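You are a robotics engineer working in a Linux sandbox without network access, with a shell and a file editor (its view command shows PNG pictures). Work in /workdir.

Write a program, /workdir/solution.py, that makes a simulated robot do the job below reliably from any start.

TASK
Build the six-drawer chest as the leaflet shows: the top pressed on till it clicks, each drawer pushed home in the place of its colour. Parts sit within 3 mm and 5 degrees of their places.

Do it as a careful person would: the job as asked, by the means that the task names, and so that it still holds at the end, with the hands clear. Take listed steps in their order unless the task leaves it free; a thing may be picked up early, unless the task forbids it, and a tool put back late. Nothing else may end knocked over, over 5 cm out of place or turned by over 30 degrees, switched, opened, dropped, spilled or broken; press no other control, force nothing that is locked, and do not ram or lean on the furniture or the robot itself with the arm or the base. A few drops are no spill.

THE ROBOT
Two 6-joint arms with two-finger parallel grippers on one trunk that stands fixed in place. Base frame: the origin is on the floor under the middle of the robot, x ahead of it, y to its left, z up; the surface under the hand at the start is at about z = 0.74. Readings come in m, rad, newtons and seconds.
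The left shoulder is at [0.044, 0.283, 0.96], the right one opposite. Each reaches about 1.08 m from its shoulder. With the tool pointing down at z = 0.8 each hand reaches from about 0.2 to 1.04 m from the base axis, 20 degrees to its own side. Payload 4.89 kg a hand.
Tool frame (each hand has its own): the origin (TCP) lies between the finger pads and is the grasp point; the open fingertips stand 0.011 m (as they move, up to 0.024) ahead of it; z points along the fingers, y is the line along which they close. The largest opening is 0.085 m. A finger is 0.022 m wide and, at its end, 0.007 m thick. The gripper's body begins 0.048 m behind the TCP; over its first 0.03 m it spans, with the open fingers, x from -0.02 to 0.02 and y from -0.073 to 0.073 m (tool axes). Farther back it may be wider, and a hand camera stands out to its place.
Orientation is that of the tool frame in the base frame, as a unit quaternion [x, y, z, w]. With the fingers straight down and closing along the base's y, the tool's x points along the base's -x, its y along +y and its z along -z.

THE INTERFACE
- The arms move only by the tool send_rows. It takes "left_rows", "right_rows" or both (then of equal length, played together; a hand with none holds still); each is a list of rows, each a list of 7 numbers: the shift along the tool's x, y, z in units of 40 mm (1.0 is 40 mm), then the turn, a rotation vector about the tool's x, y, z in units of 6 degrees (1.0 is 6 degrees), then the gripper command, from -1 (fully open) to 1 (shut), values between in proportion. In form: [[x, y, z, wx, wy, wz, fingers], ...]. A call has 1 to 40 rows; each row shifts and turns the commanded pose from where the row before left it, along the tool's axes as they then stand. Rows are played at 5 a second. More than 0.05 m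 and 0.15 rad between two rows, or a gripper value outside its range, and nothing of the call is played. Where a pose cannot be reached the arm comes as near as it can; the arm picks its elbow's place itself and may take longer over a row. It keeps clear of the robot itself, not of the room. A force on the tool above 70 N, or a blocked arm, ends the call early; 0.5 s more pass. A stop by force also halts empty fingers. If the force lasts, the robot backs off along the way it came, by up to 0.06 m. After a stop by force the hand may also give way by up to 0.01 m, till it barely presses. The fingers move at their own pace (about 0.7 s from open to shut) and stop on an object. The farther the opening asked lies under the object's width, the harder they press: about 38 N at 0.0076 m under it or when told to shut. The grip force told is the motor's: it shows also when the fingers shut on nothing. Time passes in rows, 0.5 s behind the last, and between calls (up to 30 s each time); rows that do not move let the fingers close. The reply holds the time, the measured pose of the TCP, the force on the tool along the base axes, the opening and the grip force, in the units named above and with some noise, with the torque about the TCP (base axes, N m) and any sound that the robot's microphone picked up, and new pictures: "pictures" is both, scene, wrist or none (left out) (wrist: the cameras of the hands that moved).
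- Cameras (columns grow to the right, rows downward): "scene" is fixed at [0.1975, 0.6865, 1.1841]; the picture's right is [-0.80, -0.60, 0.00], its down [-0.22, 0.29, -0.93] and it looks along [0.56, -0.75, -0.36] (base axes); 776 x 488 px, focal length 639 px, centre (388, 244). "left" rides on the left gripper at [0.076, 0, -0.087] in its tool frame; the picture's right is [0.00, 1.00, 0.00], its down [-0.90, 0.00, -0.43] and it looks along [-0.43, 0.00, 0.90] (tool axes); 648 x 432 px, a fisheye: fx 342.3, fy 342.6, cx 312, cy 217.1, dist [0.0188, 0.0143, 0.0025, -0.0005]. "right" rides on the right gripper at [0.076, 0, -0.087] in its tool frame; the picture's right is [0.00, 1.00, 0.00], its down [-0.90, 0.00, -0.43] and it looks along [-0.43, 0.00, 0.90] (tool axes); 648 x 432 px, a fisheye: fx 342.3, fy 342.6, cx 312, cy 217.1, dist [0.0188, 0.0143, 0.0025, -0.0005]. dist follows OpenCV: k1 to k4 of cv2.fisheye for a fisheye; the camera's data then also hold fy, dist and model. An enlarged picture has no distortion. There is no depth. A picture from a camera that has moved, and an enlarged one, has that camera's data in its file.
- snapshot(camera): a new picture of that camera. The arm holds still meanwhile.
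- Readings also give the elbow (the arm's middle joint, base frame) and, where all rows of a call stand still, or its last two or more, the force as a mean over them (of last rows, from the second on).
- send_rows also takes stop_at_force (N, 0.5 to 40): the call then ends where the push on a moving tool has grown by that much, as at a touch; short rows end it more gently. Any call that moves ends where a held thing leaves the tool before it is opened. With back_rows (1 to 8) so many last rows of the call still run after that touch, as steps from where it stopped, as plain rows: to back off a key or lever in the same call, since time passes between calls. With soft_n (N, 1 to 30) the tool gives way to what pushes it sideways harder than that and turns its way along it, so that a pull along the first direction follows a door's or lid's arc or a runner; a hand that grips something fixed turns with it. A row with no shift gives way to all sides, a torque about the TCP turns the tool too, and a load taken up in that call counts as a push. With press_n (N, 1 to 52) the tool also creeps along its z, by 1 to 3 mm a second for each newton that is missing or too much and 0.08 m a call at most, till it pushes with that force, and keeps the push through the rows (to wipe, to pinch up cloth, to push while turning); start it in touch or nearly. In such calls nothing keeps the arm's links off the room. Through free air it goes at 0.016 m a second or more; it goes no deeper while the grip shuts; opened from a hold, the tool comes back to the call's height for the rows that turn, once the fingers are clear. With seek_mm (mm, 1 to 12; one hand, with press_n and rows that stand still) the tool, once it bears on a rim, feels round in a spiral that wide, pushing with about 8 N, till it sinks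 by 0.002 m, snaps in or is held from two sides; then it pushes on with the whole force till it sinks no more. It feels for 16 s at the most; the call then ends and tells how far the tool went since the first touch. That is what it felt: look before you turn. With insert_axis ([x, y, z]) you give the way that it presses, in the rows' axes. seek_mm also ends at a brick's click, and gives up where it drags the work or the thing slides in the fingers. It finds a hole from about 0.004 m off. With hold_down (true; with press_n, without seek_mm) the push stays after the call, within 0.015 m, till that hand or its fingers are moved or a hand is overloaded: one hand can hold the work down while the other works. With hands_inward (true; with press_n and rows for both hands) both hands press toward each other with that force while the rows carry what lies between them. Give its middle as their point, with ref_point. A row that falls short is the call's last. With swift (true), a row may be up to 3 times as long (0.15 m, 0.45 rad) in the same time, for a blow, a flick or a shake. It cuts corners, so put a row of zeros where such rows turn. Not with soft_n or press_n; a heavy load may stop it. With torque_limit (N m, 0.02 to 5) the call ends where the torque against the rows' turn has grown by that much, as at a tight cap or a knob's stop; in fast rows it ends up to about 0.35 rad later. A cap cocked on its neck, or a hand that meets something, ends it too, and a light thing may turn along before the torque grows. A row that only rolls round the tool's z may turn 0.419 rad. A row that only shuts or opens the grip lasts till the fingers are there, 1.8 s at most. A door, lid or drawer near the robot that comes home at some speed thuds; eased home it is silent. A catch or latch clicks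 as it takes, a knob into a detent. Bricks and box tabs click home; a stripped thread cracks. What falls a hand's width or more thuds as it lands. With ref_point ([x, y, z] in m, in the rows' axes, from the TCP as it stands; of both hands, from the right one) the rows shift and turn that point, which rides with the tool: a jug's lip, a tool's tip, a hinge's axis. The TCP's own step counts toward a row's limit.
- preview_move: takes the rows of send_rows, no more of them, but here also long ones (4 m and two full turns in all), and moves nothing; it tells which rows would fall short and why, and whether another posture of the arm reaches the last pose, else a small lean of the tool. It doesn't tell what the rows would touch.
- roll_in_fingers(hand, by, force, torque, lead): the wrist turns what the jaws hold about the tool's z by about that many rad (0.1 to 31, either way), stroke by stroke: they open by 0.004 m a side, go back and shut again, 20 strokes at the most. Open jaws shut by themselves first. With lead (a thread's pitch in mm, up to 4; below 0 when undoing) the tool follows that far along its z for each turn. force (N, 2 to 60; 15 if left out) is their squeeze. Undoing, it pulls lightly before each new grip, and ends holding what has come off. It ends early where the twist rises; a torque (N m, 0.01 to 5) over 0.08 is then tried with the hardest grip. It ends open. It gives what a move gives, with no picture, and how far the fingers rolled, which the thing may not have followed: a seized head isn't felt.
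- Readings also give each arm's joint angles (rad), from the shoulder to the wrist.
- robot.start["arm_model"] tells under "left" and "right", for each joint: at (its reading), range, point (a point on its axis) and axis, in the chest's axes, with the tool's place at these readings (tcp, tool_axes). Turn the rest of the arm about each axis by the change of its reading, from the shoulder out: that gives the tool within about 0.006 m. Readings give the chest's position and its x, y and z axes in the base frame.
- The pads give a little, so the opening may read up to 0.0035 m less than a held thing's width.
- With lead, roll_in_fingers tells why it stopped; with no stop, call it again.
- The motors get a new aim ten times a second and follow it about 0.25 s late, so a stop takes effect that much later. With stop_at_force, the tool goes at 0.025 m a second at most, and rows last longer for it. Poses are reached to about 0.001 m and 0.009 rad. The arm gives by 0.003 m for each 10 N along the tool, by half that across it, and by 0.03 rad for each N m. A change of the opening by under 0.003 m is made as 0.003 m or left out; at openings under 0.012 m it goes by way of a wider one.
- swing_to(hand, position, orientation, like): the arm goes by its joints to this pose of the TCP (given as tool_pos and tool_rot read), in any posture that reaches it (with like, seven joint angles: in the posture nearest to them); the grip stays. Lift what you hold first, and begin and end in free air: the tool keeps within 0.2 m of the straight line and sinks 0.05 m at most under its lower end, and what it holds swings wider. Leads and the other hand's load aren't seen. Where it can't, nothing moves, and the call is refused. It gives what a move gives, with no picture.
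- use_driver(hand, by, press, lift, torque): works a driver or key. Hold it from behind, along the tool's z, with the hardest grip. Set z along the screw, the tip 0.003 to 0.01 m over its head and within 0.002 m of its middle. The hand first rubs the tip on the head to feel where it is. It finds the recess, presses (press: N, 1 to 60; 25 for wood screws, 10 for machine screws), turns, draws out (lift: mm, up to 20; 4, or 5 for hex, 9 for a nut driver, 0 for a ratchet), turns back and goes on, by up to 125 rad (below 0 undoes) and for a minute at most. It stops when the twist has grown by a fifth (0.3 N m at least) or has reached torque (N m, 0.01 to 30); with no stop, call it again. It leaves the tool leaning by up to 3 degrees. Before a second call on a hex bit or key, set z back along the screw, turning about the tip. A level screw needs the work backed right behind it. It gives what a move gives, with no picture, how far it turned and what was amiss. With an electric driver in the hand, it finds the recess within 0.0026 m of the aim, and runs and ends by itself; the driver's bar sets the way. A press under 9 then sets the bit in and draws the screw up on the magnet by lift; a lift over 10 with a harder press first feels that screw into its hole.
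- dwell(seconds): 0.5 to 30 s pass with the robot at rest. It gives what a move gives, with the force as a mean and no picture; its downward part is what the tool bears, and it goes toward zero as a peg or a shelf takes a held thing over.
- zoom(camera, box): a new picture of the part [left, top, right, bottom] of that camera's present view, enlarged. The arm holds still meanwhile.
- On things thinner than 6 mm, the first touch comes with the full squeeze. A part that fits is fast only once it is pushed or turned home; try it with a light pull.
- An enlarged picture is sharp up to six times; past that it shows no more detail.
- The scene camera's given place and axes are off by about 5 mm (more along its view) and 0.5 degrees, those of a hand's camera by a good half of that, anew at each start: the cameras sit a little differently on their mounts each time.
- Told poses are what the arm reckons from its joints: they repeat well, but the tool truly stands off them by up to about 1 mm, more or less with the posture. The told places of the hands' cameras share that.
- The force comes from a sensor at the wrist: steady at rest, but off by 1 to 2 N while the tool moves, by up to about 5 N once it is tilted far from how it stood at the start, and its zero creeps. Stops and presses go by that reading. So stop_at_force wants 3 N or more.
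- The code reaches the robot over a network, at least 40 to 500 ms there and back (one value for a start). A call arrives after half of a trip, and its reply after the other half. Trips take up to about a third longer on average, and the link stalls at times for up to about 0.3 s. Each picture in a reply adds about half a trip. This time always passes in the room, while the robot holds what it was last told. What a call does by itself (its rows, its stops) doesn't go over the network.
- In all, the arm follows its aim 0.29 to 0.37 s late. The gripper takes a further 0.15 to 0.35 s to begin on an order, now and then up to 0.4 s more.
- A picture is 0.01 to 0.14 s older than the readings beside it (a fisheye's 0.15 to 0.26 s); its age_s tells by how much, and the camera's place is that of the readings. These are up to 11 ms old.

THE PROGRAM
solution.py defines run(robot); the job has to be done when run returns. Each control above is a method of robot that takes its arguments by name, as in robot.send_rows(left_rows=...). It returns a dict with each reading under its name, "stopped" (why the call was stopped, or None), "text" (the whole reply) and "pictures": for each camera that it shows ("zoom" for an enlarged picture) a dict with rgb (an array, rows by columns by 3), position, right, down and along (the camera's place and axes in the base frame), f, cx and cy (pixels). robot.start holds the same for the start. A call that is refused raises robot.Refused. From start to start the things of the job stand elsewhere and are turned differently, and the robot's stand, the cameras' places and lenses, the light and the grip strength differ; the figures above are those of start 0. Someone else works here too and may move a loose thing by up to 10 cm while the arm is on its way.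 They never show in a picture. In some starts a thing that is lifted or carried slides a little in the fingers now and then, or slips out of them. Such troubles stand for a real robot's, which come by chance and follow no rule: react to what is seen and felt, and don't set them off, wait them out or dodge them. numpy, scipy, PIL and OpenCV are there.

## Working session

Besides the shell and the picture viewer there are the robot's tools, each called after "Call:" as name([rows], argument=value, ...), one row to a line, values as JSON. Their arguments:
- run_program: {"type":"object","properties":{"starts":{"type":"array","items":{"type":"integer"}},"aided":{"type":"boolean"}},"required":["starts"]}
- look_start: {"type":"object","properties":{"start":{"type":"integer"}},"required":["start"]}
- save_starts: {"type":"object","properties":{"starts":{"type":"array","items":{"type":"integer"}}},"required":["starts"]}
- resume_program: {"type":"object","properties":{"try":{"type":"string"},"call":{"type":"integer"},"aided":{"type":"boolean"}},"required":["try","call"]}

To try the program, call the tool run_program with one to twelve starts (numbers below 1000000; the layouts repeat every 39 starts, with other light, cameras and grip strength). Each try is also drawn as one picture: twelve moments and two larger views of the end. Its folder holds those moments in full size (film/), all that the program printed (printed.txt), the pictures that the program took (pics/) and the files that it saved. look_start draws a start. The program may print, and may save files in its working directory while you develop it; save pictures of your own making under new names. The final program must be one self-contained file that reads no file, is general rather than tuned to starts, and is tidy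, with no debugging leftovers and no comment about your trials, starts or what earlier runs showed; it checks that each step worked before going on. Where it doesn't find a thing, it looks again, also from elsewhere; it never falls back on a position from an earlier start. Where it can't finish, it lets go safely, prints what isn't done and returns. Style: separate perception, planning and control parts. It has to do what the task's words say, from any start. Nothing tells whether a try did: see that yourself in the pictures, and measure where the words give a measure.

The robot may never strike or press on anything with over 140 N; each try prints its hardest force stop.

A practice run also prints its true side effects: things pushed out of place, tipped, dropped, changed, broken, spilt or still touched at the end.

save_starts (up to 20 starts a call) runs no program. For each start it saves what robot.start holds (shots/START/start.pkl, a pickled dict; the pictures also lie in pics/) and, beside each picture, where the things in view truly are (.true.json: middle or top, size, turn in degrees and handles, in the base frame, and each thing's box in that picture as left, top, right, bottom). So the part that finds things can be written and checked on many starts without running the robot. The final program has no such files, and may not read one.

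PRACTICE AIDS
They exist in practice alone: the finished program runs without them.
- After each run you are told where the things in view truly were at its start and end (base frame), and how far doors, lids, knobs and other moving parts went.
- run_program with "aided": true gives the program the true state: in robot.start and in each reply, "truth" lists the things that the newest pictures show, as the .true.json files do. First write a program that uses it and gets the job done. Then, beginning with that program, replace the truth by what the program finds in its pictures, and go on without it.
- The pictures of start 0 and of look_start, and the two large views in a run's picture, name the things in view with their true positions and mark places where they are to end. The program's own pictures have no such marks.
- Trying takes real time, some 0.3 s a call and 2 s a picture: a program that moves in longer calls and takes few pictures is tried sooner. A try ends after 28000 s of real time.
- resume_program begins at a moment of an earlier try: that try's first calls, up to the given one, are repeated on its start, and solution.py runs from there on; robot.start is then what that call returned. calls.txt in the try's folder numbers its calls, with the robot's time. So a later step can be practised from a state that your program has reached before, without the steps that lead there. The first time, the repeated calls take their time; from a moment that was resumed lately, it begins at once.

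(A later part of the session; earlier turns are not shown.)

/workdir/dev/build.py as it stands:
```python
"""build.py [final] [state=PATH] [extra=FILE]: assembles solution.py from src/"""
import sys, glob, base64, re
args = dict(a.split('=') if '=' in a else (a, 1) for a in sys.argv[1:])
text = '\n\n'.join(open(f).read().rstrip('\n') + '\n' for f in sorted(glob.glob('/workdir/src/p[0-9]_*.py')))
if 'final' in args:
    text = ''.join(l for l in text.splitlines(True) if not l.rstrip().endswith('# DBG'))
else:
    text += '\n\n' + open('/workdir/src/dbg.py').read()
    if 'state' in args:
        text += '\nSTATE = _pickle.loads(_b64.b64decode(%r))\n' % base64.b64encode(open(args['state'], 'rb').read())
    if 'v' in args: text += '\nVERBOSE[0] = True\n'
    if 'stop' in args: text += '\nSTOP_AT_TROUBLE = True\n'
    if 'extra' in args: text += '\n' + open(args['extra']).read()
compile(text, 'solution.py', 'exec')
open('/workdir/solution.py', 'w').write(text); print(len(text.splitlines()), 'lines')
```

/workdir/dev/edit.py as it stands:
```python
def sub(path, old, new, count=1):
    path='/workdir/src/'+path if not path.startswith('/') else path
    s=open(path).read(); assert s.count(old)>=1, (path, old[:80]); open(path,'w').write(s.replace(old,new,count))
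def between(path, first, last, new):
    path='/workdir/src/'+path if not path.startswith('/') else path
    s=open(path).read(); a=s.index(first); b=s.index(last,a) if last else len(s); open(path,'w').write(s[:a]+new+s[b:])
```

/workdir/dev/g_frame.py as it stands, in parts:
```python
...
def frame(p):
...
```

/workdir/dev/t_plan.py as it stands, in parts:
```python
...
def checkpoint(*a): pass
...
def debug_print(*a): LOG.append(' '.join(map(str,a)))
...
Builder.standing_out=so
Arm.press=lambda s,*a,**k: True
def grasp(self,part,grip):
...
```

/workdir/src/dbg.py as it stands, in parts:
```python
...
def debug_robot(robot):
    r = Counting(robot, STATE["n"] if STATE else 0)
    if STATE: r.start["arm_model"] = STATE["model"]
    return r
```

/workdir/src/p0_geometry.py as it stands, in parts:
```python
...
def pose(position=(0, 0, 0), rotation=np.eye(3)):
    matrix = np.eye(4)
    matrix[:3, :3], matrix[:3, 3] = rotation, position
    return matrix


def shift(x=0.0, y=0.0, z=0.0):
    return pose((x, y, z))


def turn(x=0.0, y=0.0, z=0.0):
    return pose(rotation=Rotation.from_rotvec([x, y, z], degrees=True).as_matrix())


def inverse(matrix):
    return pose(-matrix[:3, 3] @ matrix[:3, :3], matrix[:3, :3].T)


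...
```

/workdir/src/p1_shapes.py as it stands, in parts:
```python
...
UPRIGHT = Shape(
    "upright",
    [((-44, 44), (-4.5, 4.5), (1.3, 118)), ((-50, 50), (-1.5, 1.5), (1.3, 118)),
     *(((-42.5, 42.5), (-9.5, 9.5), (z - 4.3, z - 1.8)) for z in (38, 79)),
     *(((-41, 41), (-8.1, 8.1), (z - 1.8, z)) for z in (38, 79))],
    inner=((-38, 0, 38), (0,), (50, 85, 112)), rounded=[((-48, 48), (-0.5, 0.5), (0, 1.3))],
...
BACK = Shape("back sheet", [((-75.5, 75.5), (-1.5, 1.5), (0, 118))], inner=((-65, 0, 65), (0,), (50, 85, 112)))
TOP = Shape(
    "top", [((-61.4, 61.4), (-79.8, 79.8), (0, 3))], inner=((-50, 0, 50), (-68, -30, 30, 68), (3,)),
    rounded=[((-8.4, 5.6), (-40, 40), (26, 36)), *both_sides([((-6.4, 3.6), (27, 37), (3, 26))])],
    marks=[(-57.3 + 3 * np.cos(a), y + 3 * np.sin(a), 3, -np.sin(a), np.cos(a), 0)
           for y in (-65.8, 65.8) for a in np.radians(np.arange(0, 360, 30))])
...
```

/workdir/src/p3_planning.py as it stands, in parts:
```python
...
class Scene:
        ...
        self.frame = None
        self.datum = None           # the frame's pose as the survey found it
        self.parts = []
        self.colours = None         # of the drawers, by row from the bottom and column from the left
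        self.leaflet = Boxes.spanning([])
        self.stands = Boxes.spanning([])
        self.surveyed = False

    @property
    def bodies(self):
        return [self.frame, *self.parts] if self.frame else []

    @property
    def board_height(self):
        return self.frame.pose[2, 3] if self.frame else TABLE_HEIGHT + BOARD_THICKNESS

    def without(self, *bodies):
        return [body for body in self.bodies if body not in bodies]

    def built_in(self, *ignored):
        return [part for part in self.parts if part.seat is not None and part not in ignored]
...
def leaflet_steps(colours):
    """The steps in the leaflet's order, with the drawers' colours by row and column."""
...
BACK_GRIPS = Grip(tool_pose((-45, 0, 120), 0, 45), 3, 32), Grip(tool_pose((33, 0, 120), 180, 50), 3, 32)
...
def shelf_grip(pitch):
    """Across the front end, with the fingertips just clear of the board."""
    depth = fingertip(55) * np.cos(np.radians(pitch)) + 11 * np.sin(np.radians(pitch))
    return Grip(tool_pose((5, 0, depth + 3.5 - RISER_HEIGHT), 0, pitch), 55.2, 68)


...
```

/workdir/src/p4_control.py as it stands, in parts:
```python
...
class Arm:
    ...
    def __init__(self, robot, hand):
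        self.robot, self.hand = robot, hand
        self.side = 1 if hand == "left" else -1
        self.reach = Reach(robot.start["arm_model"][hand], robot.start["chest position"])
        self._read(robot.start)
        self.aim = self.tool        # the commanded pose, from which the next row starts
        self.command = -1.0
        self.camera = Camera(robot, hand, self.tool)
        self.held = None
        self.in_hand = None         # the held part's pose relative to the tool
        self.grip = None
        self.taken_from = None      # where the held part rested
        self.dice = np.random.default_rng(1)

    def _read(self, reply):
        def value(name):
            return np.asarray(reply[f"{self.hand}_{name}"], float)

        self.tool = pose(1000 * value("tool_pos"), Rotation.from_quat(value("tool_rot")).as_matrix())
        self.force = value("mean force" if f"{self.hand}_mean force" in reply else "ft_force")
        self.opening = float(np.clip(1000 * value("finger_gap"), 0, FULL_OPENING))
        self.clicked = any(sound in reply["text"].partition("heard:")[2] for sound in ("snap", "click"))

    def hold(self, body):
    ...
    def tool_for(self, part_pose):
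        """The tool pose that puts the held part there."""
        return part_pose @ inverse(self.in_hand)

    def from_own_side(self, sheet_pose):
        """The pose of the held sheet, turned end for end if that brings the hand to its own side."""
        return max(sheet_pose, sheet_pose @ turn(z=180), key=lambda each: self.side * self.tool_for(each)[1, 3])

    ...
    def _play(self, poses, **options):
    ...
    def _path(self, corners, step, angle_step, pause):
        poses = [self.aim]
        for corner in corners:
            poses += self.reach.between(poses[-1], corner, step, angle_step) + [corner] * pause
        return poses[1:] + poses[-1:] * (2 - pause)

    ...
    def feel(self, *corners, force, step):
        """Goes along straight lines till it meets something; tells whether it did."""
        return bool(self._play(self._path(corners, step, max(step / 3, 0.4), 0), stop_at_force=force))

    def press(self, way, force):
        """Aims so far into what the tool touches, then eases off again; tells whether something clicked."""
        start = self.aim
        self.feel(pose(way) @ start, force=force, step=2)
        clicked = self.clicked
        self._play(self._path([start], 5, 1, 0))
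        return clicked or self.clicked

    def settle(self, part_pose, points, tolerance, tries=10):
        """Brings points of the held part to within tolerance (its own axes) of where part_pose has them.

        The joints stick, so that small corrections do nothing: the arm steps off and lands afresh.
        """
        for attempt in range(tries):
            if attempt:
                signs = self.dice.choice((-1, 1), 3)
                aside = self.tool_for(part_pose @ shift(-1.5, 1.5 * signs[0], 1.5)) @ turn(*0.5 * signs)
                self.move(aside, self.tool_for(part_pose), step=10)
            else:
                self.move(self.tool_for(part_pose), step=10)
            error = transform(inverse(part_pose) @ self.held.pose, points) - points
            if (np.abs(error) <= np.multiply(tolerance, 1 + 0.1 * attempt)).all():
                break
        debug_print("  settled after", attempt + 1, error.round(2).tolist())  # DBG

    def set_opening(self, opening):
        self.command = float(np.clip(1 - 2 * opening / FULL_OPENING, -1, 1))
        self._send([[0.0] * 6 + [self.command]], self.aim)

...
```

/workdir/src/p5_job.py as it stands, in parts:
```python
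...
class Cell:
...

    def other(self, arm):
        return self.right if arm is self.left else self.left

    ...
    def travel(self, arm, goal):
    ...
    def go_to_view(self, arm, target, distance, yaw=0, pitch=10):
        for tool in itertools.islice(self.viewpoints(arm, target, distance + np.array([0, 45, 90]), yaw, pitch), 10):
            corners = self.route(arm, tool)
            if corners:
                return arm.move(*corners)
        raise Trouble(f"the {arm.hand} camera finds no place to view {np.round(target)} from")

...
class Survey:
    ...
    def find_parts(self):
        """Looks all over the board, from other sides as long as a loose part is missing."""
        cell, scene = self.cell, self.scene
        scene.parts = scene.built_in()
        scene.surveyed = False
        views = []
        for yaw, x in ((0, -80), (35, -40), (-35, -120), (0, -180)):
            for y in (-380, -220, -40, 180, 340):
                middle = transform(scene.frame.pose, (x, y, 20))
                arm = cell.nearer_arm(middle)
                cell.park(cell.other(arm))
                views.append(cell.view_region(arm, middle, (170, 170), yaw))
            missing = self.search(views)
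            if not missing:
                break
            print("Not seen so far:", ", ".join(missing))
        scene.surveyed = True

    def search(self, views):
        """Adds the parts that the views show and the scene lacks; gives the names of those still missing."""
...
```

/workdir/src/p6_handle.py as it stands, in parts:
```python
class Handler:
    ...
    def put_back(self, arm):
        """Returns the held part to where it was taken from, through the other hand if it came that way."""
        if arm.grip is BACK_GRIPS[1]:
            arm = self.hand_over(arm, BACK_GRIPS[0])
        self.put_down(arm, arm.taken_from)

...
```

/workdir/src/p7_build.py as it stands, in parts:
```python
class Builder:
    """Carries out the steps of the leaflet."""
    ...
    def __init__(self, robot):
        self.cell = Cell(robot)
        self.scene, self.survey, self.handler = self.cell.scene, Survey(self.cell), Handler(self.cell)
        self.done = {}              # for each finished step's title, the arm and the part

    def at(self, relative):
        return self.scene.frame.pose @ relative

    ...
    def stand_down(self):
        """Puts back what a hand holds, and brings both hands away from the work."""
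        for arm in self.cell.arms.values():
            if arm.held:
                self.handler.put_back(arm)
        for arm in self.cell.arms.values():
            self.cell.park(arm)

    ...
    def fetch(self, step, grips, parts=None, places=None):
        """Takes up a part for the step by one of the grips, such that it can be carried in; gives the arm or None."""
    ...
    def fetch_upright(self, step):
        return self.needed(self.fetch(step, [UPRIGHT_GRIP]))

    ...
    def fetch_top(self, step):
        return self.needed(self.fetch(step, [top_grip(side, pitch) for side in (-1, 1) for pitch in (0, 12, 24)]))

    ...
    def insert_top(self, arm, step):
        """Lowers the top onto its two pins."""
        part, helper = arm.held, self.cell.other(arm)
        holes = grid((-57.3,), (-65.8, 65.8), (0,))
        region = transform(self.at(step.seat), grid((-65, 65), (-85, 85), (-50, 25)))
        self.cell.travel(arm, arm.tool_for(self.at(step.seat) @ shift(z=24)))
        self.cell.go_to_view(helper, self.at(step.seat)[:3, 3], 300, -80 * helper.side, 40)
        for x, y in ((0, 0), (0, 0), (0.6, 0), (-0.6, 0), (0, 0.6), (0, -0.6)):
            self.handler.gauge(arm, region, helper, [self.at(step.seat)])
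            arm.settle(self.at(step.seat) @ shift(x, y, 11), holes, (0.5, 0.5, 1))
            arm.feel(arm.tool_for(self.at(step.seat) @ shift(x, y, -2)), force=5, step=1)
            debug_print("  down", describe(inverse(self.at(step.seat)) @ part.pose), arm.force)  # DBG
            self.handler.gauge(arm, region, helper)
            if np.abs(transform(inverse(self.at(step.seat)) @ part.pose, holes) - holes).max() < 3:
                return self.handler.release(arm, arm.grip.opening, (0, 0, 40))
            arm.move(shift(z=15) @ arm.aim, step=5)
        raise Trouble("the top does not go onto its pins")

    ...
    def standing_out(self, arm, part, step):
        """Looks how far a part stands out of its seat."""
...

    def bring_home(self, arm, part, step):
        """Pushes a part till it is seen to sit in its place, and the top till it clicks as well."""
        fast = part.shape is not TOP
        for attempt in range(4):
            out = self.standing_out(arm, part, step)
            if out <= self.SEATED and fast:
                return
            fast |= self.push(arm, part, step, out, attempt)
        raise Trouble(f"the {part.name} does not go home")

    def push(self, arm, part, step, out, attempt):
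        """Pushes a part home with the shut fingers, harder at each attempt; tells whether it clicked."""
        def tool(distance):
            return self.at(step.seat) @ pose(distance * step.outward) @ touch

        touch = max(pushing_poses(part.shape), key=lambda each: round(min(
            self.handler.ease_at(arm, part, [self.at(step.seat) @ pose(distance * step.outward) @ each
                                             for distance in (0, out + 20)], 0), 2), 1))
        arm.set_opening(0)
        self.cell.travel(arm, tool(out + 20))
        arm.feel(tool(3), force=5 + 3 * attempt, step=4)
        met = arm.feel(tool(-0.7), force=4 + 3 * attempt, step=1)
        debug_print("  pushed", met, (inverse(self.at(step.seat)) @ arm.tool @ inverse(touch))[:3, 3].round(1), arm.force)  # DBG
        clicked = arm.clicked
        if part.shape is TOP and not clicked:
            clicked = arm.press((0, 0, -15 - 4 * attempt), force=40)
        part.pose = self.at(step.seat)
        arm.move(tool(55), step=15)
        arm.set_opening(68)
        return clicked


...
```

```bash
cd /workdir; p(){ echo "== $1 $2"; sed -n "$(($2-6)),$(($2))p" runs/$1/calls.txt | tr '\n' ';'; echo; }; p 014_start3 199; p 014_start4 48; p 015_start3 467; p 015_start9 444; p 015_start11 127; p 015_start11 233; p 015_start11 416; for s in 3 9 11; do grep -A12 "TROUBLE.*slipped" runs/015_start$s/log.txt | grep "found" | cut -c1-400; done; ls runs/015_start11 | grep -v "^d\|^state"; ls runs/015_start11/film
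```

```text
== 014_start3 199
193 407.9 s send_rows;194 412.3 s send_rows;195 412.4 s zoom;196 414.1 s send_rows;197 417.7 s send_rows;198 419.9 s send_rows;199 421.9 s send_rows;
== 014_start4 48
42 99.1 s send_rows;43 101.7 s send_rows;44 102.0 s zoom;45 103.8 s send_rows;46 107.5 s send_rows;47 109.1 s send_rows;48 111.2 s send_rows;
== 015_start3 467
461 973.7 s zoom;462 975.3 s send_rows;463 979.0 s send_rows;464 981.0 s send_rows;465 983.2 s send_rows;466 983.5 s zoom;467 986.1 s send_rows;
== 015_start9 444
438 936.6 s zoom;439 938.3 s send_rows;440 941.9 s send_rows;441 943.5 s send_rows;442 945.8 s send_rows;443 946.0 s zoom;444 951.7 s send_rows;
== 015_start11 127
121 289.9 s send_rows;122 292.7 s send_rows;123 293.0 s zoom;124 294.9 s send_rows;125 298.6 s send_rows;126 300.4 s send_rows;127 302.4 s send_rows;
== 015_start11 233
227 539.8 s send_rows;228 544.5 s send_rows;229 544.8 s zoom;230 546.6 s send_rows;231 550.5 s send_rows;232 553.2 s send_rows;233 555.1 s send_rows;
== 015_start11 416
410 952.8 s zoom;411 954.6 s send_rows;412 958.5 s send_rows;413 960.9 s send_rows;414 963.3 s send_rows;415 963.6 s zoom;416 966.9 s send_rows;
[1485] found [('yellow drawer', '(-270.06 -209.06 0.80 | -0.00 0.00 -17.29)')]
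[1395] found [('yellow drawer', '(-183.12 -242.25 0.56 | 0.00 -0.00 0.26)'), ('red drawer', '(-211.10 -11.31 0.71 | 0.00 -0.00 0.26)')]
[ 487] found [('yellow drawer', '(-15.36 -241.44 0.46 | 0.00 -0.00 -0.11)'), ('yellow drawer', '(-209.40 -238.54 0.58 | 0.00 -0.00 -6.44)'), ('red drawer', '(-171.97 -393.11 0.49 | -0.00 -0.00 29.81)'), ('blue drawer', '(-184.66 -149.23 0.74 | 0.00 -0.00 -0.10)'), ('red drawer', '(88.58 -133.03 0.26 | -0.00 0.00 -169.67)'), ('blue drawer', '(-8.15 -368.79 0.48 | 0.00 -0.00 -32.58)')]
[ 490] found [('back sheet', '(20.92 359.65 -0.36 | -2.04 0.03 -0.11)')]
[ 493] found [('top', '(-155.24 0.31 0.77 | 0.00 -0.00 -0.12)')]
[ 850] found [('yellow drawer', '(-14.77 -241.83 0.22 | 0.00 -0.00 -0.00)'), ('yellow drawer', '(-208.71 -239.22 0.18 | 0.00 -0.00 -6.34)'), ('blue drawer', '(-184.15 -149.89 0.39 | 0.00 -0.00 -0.03)'), ('red drawer', '(-171.11 -393.74 0.28 | -0.00 -0.00 29.89)'), ('red drawer', '(89.09 -133.20 -0.13 | -0.00 0.00 -169.57)'), ('blue drawer', '(-7.41 -369.15 0.34 | 0.00 -0.00 -32.50)')]
[1415] found [('blue drawer', '(-189.25 -73.17 0.75 | 0.00 -0.00 -1.29)'), ('yellow drawer', '(-14.23 -240.89 0.37 | 0.00 -0.00 0.07)'), ('red drawer', '(-170.41 -393.19 0.44 | -0.00 -0.00 30.01)'), ('red drawer', '(89.36 -132.14 0.16 | -0.00 0.00 -169.48)')]
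calls.txt
film
film.png
log.txt
pics
printed.txt
solution.py
00_0s.png
01_46s.png
02_101s.png
03_148s.png
04_212s.png
05_293s.png
06_423s.png
07_586s.png
08_817s.png
09_958s.png
10_1121s.png
11_1298s.png
```

```bash
cd /workdir; python3 - <<'E'
import re,glob,numpy as np
for f in sorted(glob.glob('runs/015_start*/log.txt'),key=lambda f:int(re.search(r'start(\d+)',f)[1])):
    out=[];k=0
    for l in open(f):
        if 'still there' in l: k=0
        m=re.search(r'gauge (.*?) ([\d.]+) moved \((.*?)\)',l)
        if m:
            v=np.array(m[3].replace('|','').split(),float); k+=1
            if np.abs(v[:3]).max()>2.5 or np.abs(v[3:]).max()>1.5 or float(m[2])<0.75: out.append(f'{m[1]}#{k} r{m[2]} {v.round(1).tolist()}')
    print(f[5:-8],*out,sep='\n    ')
E
```

```text
015_start1
    upright#1 r0.87 [-1.5, 0.1, -1.1, 0.2, 1.6, 0.5]
    upright#2 r0.94 [-0.4, -0.2, 1.7, -0.1, -1.7, -0.3]
    back sheet#2 r0.94 [-9.5, -0.0, -9.4, 0.1, 5.8, 0.1]
015_start3
    red drawer#2 r0.94 [-1.0, -0.2, 1.3, 0.1, 4.0, 0.2]
015_start4
    back sheet#2 r0.85 [-3.1, 0.2, -5.1, 0.0, 2.6, 0.2]
    shelf#3 r0.98 [-0.1, 0.0, 1.1, 0.3, 4.0, -0.2]
    yellow drawer#2 r0.98 [-2.5, -0.3, 0.4, -0.1, 2.4, -0.1]
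015_start5
015_start6
    top#1 r0.8 [-0.3, -0.5, 6.0, 0.9, 0.2, -0.2]
    top#2 r0.91 [0.1, 0.3, -5.8, -0.9, -0.1, 0.2]
015_start7
015_start8
015_start9
    back sheet#3 r0.85 [6.5, 0.1, -7.2, 0.1, -3.5, 0.1]
015_start10
    shelf#2 r0.96 [-0.0, -0.1, 1.2, 0.1, 2.0, -0.3]
    yellow drawer#2 r0.99 [-1.3, 0.3, 1.3, 0.1, 5.0, -0.0]
015_start11
    back sheet#5 r0.98 [5.1, 0.1, -4.9, -0.0, -2.4, -0.0]
    shelf#2 r0.99 [-1.0, 0.1, 0.8, 0.2, 3.3, 0.0]
    red drawer#2 r0.93 [-1.6, 0.0, 1.0, -0.0, 2.9, 0.1]
015_start12
015_start13
```

```bash
cd /workdir; cat > /tmp/e.py <<'E'
exec(open('/workdir/dev/edit.py').read())
sub('p4_control.py','''        self.clicked = any(sound in reply["text"].partition("heard:")[2] for sound in ("snap", "click"))
''','''        self.clicks += any(sound in reply["text"].partition("heard:")[2] for sound in ("snap", "click"))
''')
sub('p4_control.py','''        self._read(robot.start)
''','''        self.clicks = 0             # how many were heard during this arm's moves
        self._read(robot.start)
''')
between('p4_control.py','    def press(','    def settle(','''    def press(self, way, force):
        """Aims so far into what the tool touches, then eases off again."""
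        start = self.aim
        self.feel(pose(way) @ start, force=force, step=2)
        self._play(self._path([start], 5, 1, 0))

''')
sub('p7_build.py','''        fast = part.shape is not TOP
        for attempt in range(4):
            out = self.standing_out(arm, part, step)
            if out <= self.SEATED and fast:
                return
            fast |= self.push(arm, part, step, out, attempt)
''','''        for attempt in range(4):
            out = self.standing_out(arm, part, step)
            if out <= self.SEATED and (part.shape is not TOP or self.top_clicked()):
                return
            self.push(arm, part, step, out, attempt)
''')
sub('p7_build.py','''    def bring_home(''','''    def top_clicked(self):
        return self.cell.clicks > self.clicks_before_top

    def bring_home(''')
sub('p7_build.py','''harder at each attempt; tells whether it clicked."""''','''harder at each attempt."""''')
sub('p7_build.py','''        clicked = arm.clicked
        if part.shape is TOP and not clicked:
            clicked = arm.press(''','''        if part.shape is TOP and not self.top_clicked():
            arm.press(''')
sub('p7_build.py','''        arm.set_opening(68)
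        return clicked
''','''        arm.set_opening(68)
''')
sub('p7_build.py','''        self.cell.go_to_view(helper, self.at(step.seat)[:3, 3], 300, -80 * helper.side, 40)
''','''        self.cell.go_to_view(helper, self.at(step.seat)[:3, 3], 300, -80 * helper.side, 40)
        self.clicks_before_top = self.cell.clicks
''')
sub('p7_build.py','''the arm and the part

    def at(''','''the arm and the part
        self.clicks_before_top = 0

    def at(''')
sub('p5_job.py','''    def other(self, arm):''','''    @property
    def clicks(self):
        return self.left.clicks + self.right.clicks

    def other(self, arm):''')
sub('/workdir/dev/t_plan.py','Arm.press=lambda s,*a,**k: True','Arm.press=lambda s,*a,**k: setattr(s,"clicks",s.clicks+1)')
E
python3 /tmp/e.py; cat > dev/x_carry.py <<'E'
def run(robot):
    robot = debug_robot(robot); b = Builder(robot); cell, sc, h = b.cell, b.scene, b.handler
    b.survey.run(); checkpoint(cell, "surveyed")
    steps = leaflet_steps(sc.colours); lifts = 0
    for i in range(30):
        step = steps[(1, 2, 3, 1, 5, 4)[i % 6]]
        try:
            debug_print("STEP", step.title, step.colour); lifts += 1
            if step.shape is BACK:
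                arm = b.fetch(step, BACK_GRIPS[:1], places=[])
                cell.travel(arm, arm.tool_for(arm.from_own_side(shift(650, 0, sc.board_height + 150) @ turn(z=90))))
            elif step.shape is UPRIGHT:
                arm = b.fetch_upright(step); cell.travel(arm, arm.tool_for(b.at(step.seat) @ shift(z=140)))
            elif step.shape is TOP:
                arm = b.fetch_top(step); cell.travel(arm, arm.tool_for(b.at(step.seat) @ shift(z=24)))
            else:
                arm = b.fetch(step, [shelf_grip(35)], places=[]); cell.travel(arm, arm.tool_for(b.at(step.seat) @ shift(-134, 0, 60)))
            debug_print("RETURN")
            h.put_back(arm)
        except Trouble as t:
            debug_print("TROUBLE", t)
            if isinstance(t, Lost):
                print(i, t, (inverse(sc.frame.pose) @ t.part.pose)[:3, 3].round()); sc.parts.remove(t.part)
            try:
                b.stand_down(); checkpoint(cell, "trouble"); b.survey.find_parts()
            except Trouble as t:
                print("end", t); break
            if len(sc.parts) < 15: break
    print("lifts", lifts)
E
python3 dev/build.py extra=dev/x_carry.py
```

```text
1995 lines
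```

Call:
run_program(starts=[1,2,3,4,9,10,11])

```text
start 1: the program ran to its end; ended at 1381 s after 562 calls; force stops 0; side effects: none; picture: runs/016_start1/film.png
truly, at the start (base frame, m): ribbed upright middle [0.9, 0.04, 0.811], turned -90.0 degrees; ribbed upright middle [0.9, 0.102, 0.811], turned -90.0 degrees; ribbed upright middle [0.9, 0.164, 0.811], turned -90.0 degrees; back sheet middle [0.88, 0.241, 0.811], turned 0.0 degrees; chest shelf middle [0.722, 0.002, 0.763], turned -90.0 degrees; chest shelf middle [0.722, 0.088, 0.763], turned -90.0 degrees; chest shelf middle [0.722, 0.174, 0.763], turned -90.0 degrees; chest shelf middle [0.722, 0.26, 0.763], turned -90.0 degrees; small yellow drawer middle [0.899, -0.362, 0.77], turned -90.0 degrees; small blue drawer middle [0.687, -0.287, 0.77], turned 90.0 degrees; small blue drawer middle [0.894, -0.494, 0.77], turned -96.0 degrees; small red drawer middle [0.899, -0.27, 0.77], turned -90.0 degrees; small red drawer middle [0.684, -0.489, 0.77], turned 53.0 degrees; small yellow drawer middle [0.729, -0.362, 0.77], turned -90.0 degrees; chest top middle [0.676, -0.14, 0.77], turned 100.0 degrees; chest kit board middle [0.805, -0.12, 0.758], turned -90.0 degrees
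truly, at the end (base frame, m): ribbed upright middle [0.9, 0.04, 0.811], turned -90.0 degrees; ribbed upright middle [0.9, 0.102, 0.811], turned -90.0 degrees; ribbed upright middle [0.899, 0.163, 0.811], turned -90.0 degrees; back sheet middle [0.881, 0.242, 0.811], turned 0.0 degrees; chest shelf middle [0.722, 0.001, 0.763], turned -90.0 degrees; chest shelf middle [0.722, 0.088, 0.763], turned -90.0 degrees; chest shelf middle [0.721, 0.174, 0.763], turned -90.0 degrees; chest shelf middle [0.705, 0.043, 0.766], turned -81.0 degrees; small yellow drawer middle [0.899, -0.362, 0.77], turned -90.0 degrees; small blue drawer middle [0.687, -0.287, 0.77], turned 90.0 degrees; small blue drawer middle [0.894, -0.494, 0.77], turned -96.0 degrees; small red drawer middle [0.899, -0.27, 0.77], turned -90.0 degrees; small red drawer middle [0.684, -0.489, 0.77], turned 53.0 degrees; small yellow drawer middle [0.729, -0.362, 0.77], turned -90.0 degrees; chest top middle [0.676, -0.143, 0.77], turned 99.0 degrees; chest kit board middle [0.805, -0.12, 0.758], turned -90.0 degrees
22 the shelf slipped out of the left hand [-196.   96.  101.]
lifts 30

start 2: the program ran to its end; ended at 1153 s after 540 calls; force stops 0; side effects: none; picture: runs/016_start2/film.png
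truly, at the start (base frame, m): ribbed upright middle [0.9, 0.14, 0.811], turned -90.0 degrees; ribbed upright middle [0.9, 0.202, 0.811], turned -90.0 degrees; ribbed upright middle [0.9, 0.264, 0.811], turned -90.0 degrees; back sheet middle [0.88, 0.341, 0.811], turned 0.0 degrees; chest shelf middle [0.722, 0.102, 0.763], turned -90.0 degrees; chest shelf middle [0.722, 0.188, 0.763], turned -90.0 degrees; chest shelf middle [0.722, 0.274, 0.763], turned -90.0 degrees; chest shelf middle [0.722, 0.36, 0.763], turned -90.0 degrees; small yellow drawer middle [0.899, -0.262, 0.77], turned -90.0 degrees; small blue drawer middle [0.729, -0.17, 0.77], turned -90.0 degrees; small blue drawer middle [0.908, -0.417, 0.77], turned -81.0 degrees; small red drawer middle [0.899, -0.17, 0.77], turned -90.0 degrees; small red drawer middle [0.687, -0.414, 0.77], turned -76.0 degrees; small yellow drawer middle [0.729, -0.262, 0.77], turned -90.0 degrees; chest top middle [0.711, -0.02, 0.77], turned -90.0 degrees
truly, at the end (base frame, m): ribbed upright middle [0.9, 0.14, 0.811], turned -90.0 degrees; ribbed upright middle [0.9, 0.202, 0.811], turned -90.0 degrees; ribbed upright middle [0.902, 0.264, 0.811], turned -90.0 degrees; back sheet middle [0.889, 0.342, 0.811], turned 0.0 degrees; chest shelf middle [0.722, 0.102, 0.763], turned -90.0 degrees; chest shelf middle [0.722, 0.188, 0.763], turned -90.0 degrees; chest shelf middle [0.722, 0.274, 0.763], turned -90.0 degrees; chest shelf middle [0.721, 0.36, 0.763], turned -90.0 degrees; small yellow drawer middle [0.899, -0.262, 0.77], turned -90.0 degrees; small blue drawer middle [0.729, -0.17, 0.77], turned -90.0 degrees; small blue drawer middle [0.908, -0.417, 0.77], turned -81.0 degrees; small red drawer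 middle [0.899, -0.17, 0.77], turned -90.0 degrees; small red drawer middle [0.687, -0.414, 0.77], turned -76.0 degrees; small yellow drawer middle [0.729, -0.262, 0.77], turned -90.0 degrees; chest top middle [0.713, -0.017, 0.77], turned -90.0 degrees; chest kit board middle [0.805, -0.02, 0.758], turned -90.0 degrees
lifts 30

start 3: the program ran to its end; ended at 1257 s after 571 calls; force stops 0; side effects: none; picture: runs/016_start3/film.png
truly, at the start (base frame, m): ribbed upright middle [0.9, 0.14, 0.811], turned -90.0 degrees; ribbed upright middle [0.9, 0.202, 0.811], turned -90.0 degrees; ribbed upright middle [0.9, 0.264, 0.811], turned -90.0 degrees; back sheet middle [0.88, 0.341, 0.811], turned 0.0 degrees; chest shelf middle [0.722, 0.102, 0.763], turned -90.0 degrees; chest shelf middle [0.722, 0.188, 0.763], turned -90.0 degrees; chest shelf middle [0.722, 0.274, 0.763], turned -90.0 degrees; chest shelf middle [0.722, 0.36, 0.763], turned -90.0 degrees; small yellow drawer middle [0.899, -0.262, 0.77], turned -90.0 degrees; small blue drawer middle [0.729, -0.17, 0.77], turned -90.0 degrees; small blue drawer middle [0.921, -0.379, 0.77], turned -147.0 degrees; small red drawer middle [0.899, -0.17, 0.77], turned -90.0 degrees; small red drawer middle [0.699, -0.376, 0.77], turned 174.0 degrees; small yellow drawer middle [0.697, -0.257, 0.77], turned -90.0 degrees; chest top middle [0.711, -0.02, 0.77], turned -90.0 degrees; chest kit board middle [0.805, -0.02, 0.758], turned -90.0 degrees
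truly, at the end (base frame, m): ribbed upright middle [0.912, 0.14, 0.811], turned -90.0 degrees; ribbed upright middle [0.9, 0.202, 0.811], turned -90.0 degrees; ribbed upright middle [0.899, 0.264, 0.811], turned -90.0 degrees; back sheet middle [0.879, 0.342, 0.811], turned 0.0 degrees; chest shelf middle [0.722, 0.102, 0.763], turned -90.0 degrees; chest shelf middle [0.724, 0.196, 0.763], turned -83.0 degrees; chest shelf middle [0.722, 0.274, 0.763], turned -90.0 degrees; chest shelf middle [0.715, 0.251, 0.766], turned -90.0 degrees; small yellow drawer middle [0.899, -0.262, 0.77], turned -90.0 degrees; small blue drawer middle [0.729, -0.17, 0.77], turned -90.0 degrees; small blue drawer middle [0.921, -0.379, 0.77], turned -147.0 degrees; small red drawer middle [0.899, -0.17, 0.77], turned -90.0 degrees; small red drawer middle [0.699, -0.376, 0.77], turned 174.0 degrees; small yellow drawer middle [0.697, -0.257, 0.77], turned -90.0 degrees; chest top middle [0.714, -0.017, 0.77], turned -90.0 degrees; chest kit board middle [0.805, -0.02, 0.758], turned -90.0 degrees
6 the upright slipped out of the left hand [ 36. 159.  55.]
16 the shelf slipped out of the left hand [-196.  191.   89.]
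lifts 30

start 4: the program ran to its end; ended at 1358 s after 525 calls; force stops 0; side effects: none; picture: runs/016_start4/film.png
truly, at the start (base frame, m): ribbed upright middle [0.9, 0.14, 0.811], turned -90.0 degrees; ribbed upright middle [0.9, 0.202, 0.811], turned -90.0 degrees; ribbed upright middle [0.9, 0.264, 0.811], turned -90.0 degrees; back sheet middle [0.88, 0.341, 0.811], turned 0.0 degrees; chest shelf middle [0.722, 0.102, 0.763], turned -90.0 degrees; chest shelf middle [0.722, 0.188, 0.763], turned -90.0 degrees; chest shelf middle [0.722, 0.274, 0.763], turned -90.0 degrees; chest shelf middle [0.722, 0.36, 0.763], turned -90.0 degrees; small yellow drawer middle [0.899, -0.262, 0.77], turned -90.0 degrees; small blue drawer middle [0.729, -0.17, 0.77], turned -90.0 degrees; small blue drawer middle [0.899, -0.354, 0.77], turned -90.0 degrees; small red drawer middle [0.899, -0.17, 0.77], turned -90.0 degrees; small red drawer middle [0.767, -0.387, 0.77], turned 2.0 degrees; small yellow drawer middle [0.664, -0.285, 0.77], turned -161.0 degrees; chest top middle [0.711, -0.02, 0.77], turned -90.0 degrees; chest kit board middle [0.805, -0.02, 0.758], turned -90.0 degrees
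truly, at the end (base frame, m): ribbed upright middle [0.9, 0.14, 0.811], turned -90.0 degrees; ribbed upright middle [0.9, 0.202, 0.811], turned -90.0 degrees; ribbed upright middle [0.915, 0.263, 0.811], turned -90.0 degrees; back sheet middle [0.879, 0.341, 0.811], turned 0.0 degrees; chest shelf middle [0.722, 0.102, 0.763], turned -90.0 degrees; chest shelf middle [0.722, 0.188, 0.763], turned -90.0 degrees; chest shelf middle [0.721, 0.274, 0.763], turned -90.0 degrees; chest shelf middle [0.719, 0.359, 0.763], turned -90.0 degrees; small yellow drawer middle [0.899, -0.262, 0.77], turned -90.0 degrees; small blue drawer middle [0.729, -0.17, 0.77], turned -90.0 degrees; small blue drawer middle [0.899, -0.354, 0.77], turned -90.0 degrees; small red drawer middle [0.899, -0.17, 0.77], turned -90.0 degrees; small red drawer middle [0.767, -0.387, 0.77], turned 2.0 degrees; small yellow drawer middle [0.664, -0.285, 0.77], turned -161.0 degrees; chest top middle [0.699, -0.025, 0.77], turned -85.0 degrees
12 the upright slipped out of the left hand [ 33. 282.  54.]
16 the shelf slipped out of the left hand [-200.  380.   66.]
17 the top slipped out of the right hand [-25.   1. 175.]
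Not seen so far: shelf
Not seen so far: shelf
18 the upright slipped out of the left hand [ 44. 283.  52.]
Not seen so far: shelf
Not seen so far: top
Not seen so far: top
Not seen so far: top
Not seen so far: top
lifts 24

start 9: the program ran to its end; ended at 1197 s after 550 calls; force stops 0; side effects: none; picture: runs/016_start9/film.png
truly, at the start (base frame, m): ribbed upright middle [0.9, 0.14, 0.811], turned -90.0 degrees; ribbed upright middle [0.9, 0.202, 0.811], turned -90.0 degrees; ribbed upright middle [0.9, 0.264, 0.811], turned -90.0 degrees; back sheet middle [0.88, 0.341, 0.811], turned 0.0 degrees; chest shelf middle [0.722, 0.102, 0.763], turned -90.0 degrees; chest shelf middle [0.722, 0.188, 0.763], turned -90.0 degrees; chest shelf middle [0.722, 0.274, 0.763], turned -90.0 degrees; chest shelf middle [0.722, 0.36, 0.763], turned -90.0 degrees; small yellow drawer middle [0.899, -0.262, 0.77], turned -90.0 degrees; small blue drawer middle [0.729, -0.17, 0.77], turned -90.0 degrees; small blue drawer middle [0.901, -0.423, 0.77], turned 56.0 degrees; small red drawer middle [0.899, -0.17, 0.77], turned -90.0 degrees; small red drawer middle [0.742, -0.429, 0.77], turned -120.0 degrees; small yellow drawer middle [0.729, -0.262, 0.77], turned -90.0 degrees; chest top middle [0.711, -0.02, 0.77], turned -90.0 degrees
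truly, at the end (base frame, m): ribbed upright middle [0.9, 0.14, 0.811], turned -90.0 degrees; ribbed upright middle [0.9, 0.202, 0.811], turned -90.0 degrees; ribbed upright middle [0.903, 0.264, 0.811], turned -90.0 degrees; back sheet middle [0.881, 0.342, 0.811], turned 0.0 degrees; chest shelf middle [0.722, 0.102, 0.763], turned -90.0 degrees; chest shelf middle [0.72, 0.188, 0.763], turned -90.0 degrees; chest shelf middle [0.721, 0.274, 0.763], turned -90.0 degrees; chest shelf middle [0.722, 0.361, 0.763], turned -90.0 degrees; small yellow drawer middle [0.899, -0.262, 0.77], turned -90.0 degrees; small blue drawer middle [0.729, -0.17, 0.77], turned -90.0 degrees; small blue drawer middle [0.901, -0.423, 0.77], turned 56.0 degrees; small red drawer middle [0.899, -0.17, 0.77], turned -90.0 degrees; small red drawer middle [0.742, -0.429, 0.77], turned -120.0 degrees; small yellow drawer middle [0.729, -0.262, 0.77], turned -90.0 degrees; chest top middle [0.711, -0.015, 0.77], turned -90.0 degrees; chest kit board middle [0.805, -0.02, 0.758], turned -90.0 degrees
lifts 30

start 10: the program ran to its end; ended at 1150 s after 521 calls; force stops 0; side effects: none; picture: runs/016_start10/film.png
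truly, at the start (base frame, m): ribbed upright middle [0.9, 0.09, 0.811], turned -90.0 degrees; ribbed upright middle [0.9, 0.152, 0.811], turned -90.0 degrees; ribbed upright middle [0.9, 0.214, 0.811], turned -90.0 degrees; back sheet middle [0.88, 0.291, 0.811], turned 0.0 degrees; chest shelf middle [0.722, 0.052, 0.763], turned -90.0 degrees; chest shelf middle [0.722, 0.138, 0.763], turned -90.0 degrees; chest shelf middle [0.722, 0.224, 0.763], turned -90.0 degrees; chest shelf middle [0.722, 0.31, 0.763], turned -90.0 degrees; small yellow drawer middle [0.9, -0.362, 0.77], turned -76.0 degrees; small blue drawer middle [0.729, -0.22, 0.77], turned -90.0 degrees; small blue drawer middle [0.886, -0.498, 0.77], turned -100.0 degrees; small red drawer middle [0.899, -0.22, 0.77], turned -90.0 degrees; small red drawer middle [0.718, -0.421, 0.77], turned 115.0 degrees; small yellow drawer middle [0.729, -0.312, 0.77], turned -90.0 degrees; chest top middle [0.711, -0.07, 0.77], turned -90.0 degrees
truly, at the end (base frame, m): ribbed upright middle [0.9, 0.09, 0.811], turned -90.0 degrees; ribbed upright middle [0.9, 0.152, 0.811], turned -90.0 degrees; ribbed upright middle [0.873, -0.005, 0.931], turned -90.0 degrees; back sheet middle [0.872, 0.291, 0.811], turned 0.0 degrees; chest shelf middle [0.722, 0.052, 0.763], turned -90.0 degrees; chest shelf middle [0.722, 0.138, 0.763], turned -90.0 degrees; chest shelf middle [0.721, 0.224, 0.763], turned -90.0 degrees; chest shelf middle [0.721, 0.307, 0.763], turned -90.0 degrees; small yellow drawer middle [0.9, -0.362, 0.77], turned -76.0 degrees; small blue drawer middle [0.729, -0.22, 0.77], turned -90.0 degrees; small blue drawer middle [0.886, -0.498, 0.77], turned -100.0 degrees; small red drawer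 middle [0.899, -0.22, 0.77], turned -90.0 degrees; small red drawer middle [0.718, -0.421, 0.77], turned 115.0 degrees; small yellow drawer middle [0.729, -0.312, 0.77], turned -90.0 degrees; chest top middle [0.713, -0.068, 0.77], turned -90.0 degrees
25 the upright slipped out of the left hand [ -1.  66. 150.]
Not seen so far: upright
Not seen so far: upright
Not seen so far: upright
Not seen so far: upright
lifts 26

start 11: the program ran to its end; ended at 994 s after 399 calls; force stops 0; side effects: none; picture: runs/016_start11/film.png
truly, at the start (base frame, m): ribbed upright middle [0.85, 0.04, 0.811], turned -90.0 degrees; ribbed upright middle [0.85, 0.102, 0.811], turned -90.0 degrees; ribbed upright middle [0.85, 0.164, 0.811], turned -90.0 degrees; back sheet middle [0.83, 0.241, 0.811], turned 0.0 degrees; chest shelf middle [0.672, 0.002, 0.763], turned -90.0 degrees; chest shelf middle [0.672, 0.088, 0.763], turned -90.0 degrees; chest shelf middle [0.672, 0.174, 0.763], turned -90.0 degrees; chest shelf middle [0.672, 0.26, 0.763], turned -90.0 degrees; small yellow drawer middle [0.849, -0.362, 0.77], turned -90.0 degrees; small blue drawer middle [0.679, -0.27, 0.77], turned -90.0 degrees; small blue drawer middle [0.85, -0.515, 0.77], turned -123.0 degrees; small red drawer middle [0.86, -0.262, 0.77], turned 100.0 degrees; small red drawer middle [0.686, -0.491, 0.77], turned -60.0 degrees; small yellow drawer middle [0.655, -0.365, 0.77], turned -96.0 degrees; chest top middle [0.661, -0.12, 0.77], turned -90.0 degrees; chest frame middle [0.816, -0.12, 0.821], turned -90.0 degrees
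truly, at the end (base frame, m): ribbed upright middle [0.85, 0.04, 0.811], turned -90.0 degrees; ribbed upright middle [0.85, 0.099, 0.811], turned -90.0 degrees; ribbed upright middle [0.779, 0.167, 0.773], turned -160.0 degrees; back sheet middle [0.832, 0.242, 0.811], turned 0.0 degrees; chest shelf middle [0.672, 0.002, 0.763], turned -90.0 degrees; chest shelf middle [0.672, 0.088, 0.763], turned -90.0 degrees; chest shelf middle [0.666, 0.172, 0.763], turned -88.0 degrees; chest shelf middle [0.671, 0.261, 0.763], turned -90.0 degrees; small yellow drawer middle [0.849, -0.362, 0.77], turned -90.0 degrees; small blue drawer middle [0.679, -0.27, 0.77], turned -90.0 degrees; small blue drawer middle [0.85, -0.515, 0.77], turned -123.0 degrees; small red drawer middle [0.86, -0.262, 0.77], turned 100.0 degrees; small red drawer middle [0.686, -0.491, 0.77], turned -60.0 degrees; small yellow drawer middle [0.655, -0.365, 0.77], turned -96.0 degrees; chest top middle [0.662, -0.12, 0.77], turned -90.0 degrees
18 the upright slipped out of the left hand [ 19. 163. 174.]
Not seen so far: upright
Not seen so far: upright
Not seen so far: upright
Not seen so far: upright
lifts 19
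```

```bash
cd /workdir; python3 - <<'E'
import cv2,numpy as np
ims=[cv2.imread(f'runs/016_start{s}/film.png')[600:1000,0:640] for s in (1,4,10,11)]
cv2.imwrite('/tmp/m.png',np.vstack([np.hstack(ims[:2]),np.hstack(ims[2:])]))
E
for s in 1 3 4 10 11; do echo == $s; grep -B2 "TROUBLE" runs/016_start$s/log.txt | grep "#\|TROUBLE" | sed 's/^\[ *[0-9]*\] *//; s/err.*F/F/; s/; the commanded.*//; s/T \[.*gap/gap/' | cut -c1-170; done
```

```text
== 1
#427 t=1035 left [674.3 -23.4 869. ] F [1.7 0.5 0.3] gap 0.0 | stopped in row 10 (left hand): the held thing left the tool
TROUBLE the shelf slipped out of the left hand
== 3
#148 t=319 left [902.  139.7 918.9] F [0.1 0.3 0.9] gap 0.0 | stopped in row 6 (left hand): the held thing left the tool
TROUBLE the upright slipped out of the left hand
#323 t=696 left [674.9 170.7 855. ] F [0.3 1.  0.4] gap 0.0 | stopped in row 7 (left hand): the held thing left the tool
TROUBLE the shelf slipped out of the left hand
#465 t=1013 left [912.1 264.7 917.8] F [-0.4  0.9  5.4] gap 8.8 | stopped in row 7 (left hand): the force on the tool changed by as much as was asked
TROUBLE the upright met something on its way down
#541 t=1184 left [672.5 188.7 783.1] F [0.  1.2 8.2] gap 68.5 | stopped in row 14 (left hand): the force on the tool changed by as much as was asked
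TROUBLE the fingers met something on their way down to the shelf
== 4
#250 t=573 left [898.6 263.  920.3] F [ 1.8 -0.2 -3.7] gap 0.0 | stopped in row 7 (left hand): the held thing left the tool
TROUBLE the upright slipped out of the left hand
#317 t=739 left [671.4 359.3 833.2] F [ 1.3  0.2 -3.5] gap 34.7 | stopped in row 7 (left hand): the held thing left the tool
TROUBLE the shelf slipped out of the left hand
#339 t=803 right [839.6 -19.8 964.8] F [-1.3 -0.7 -0.4] gap 0.0 | stopped in row 11 (right hand): the held thing left the tool
TROUBLE the top slipped out of the right hand
#382 t=955 left [910.2 262.4 917.3] F [ 0.9  0.5 -4.4] gap 0.0 | stopped in row 5 (left hand): the held thing left the tool
TROUBLE the upright slipped out of the left hand
TROUBLE the top is no longer where it was
== 10
#473 t=987 left [ 864.    -3.4 1015.7] F [ 0.3 -0.5 -0.4] gap 0.0 | stopped in row 17 (left hand): the held thing left the tool
TROUBLE the upright slipped out of the left hand
== 11
TROUBLE the back sheet is no longer where it was
#351 t=822 left [ 835.8   43.6 1040.6] F [-0.7  0.   3.4] gap 0.0 | stopped in row 10 (left hand): the held thing left the tool
TROUBLE the upright slipped out of the left hand
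```

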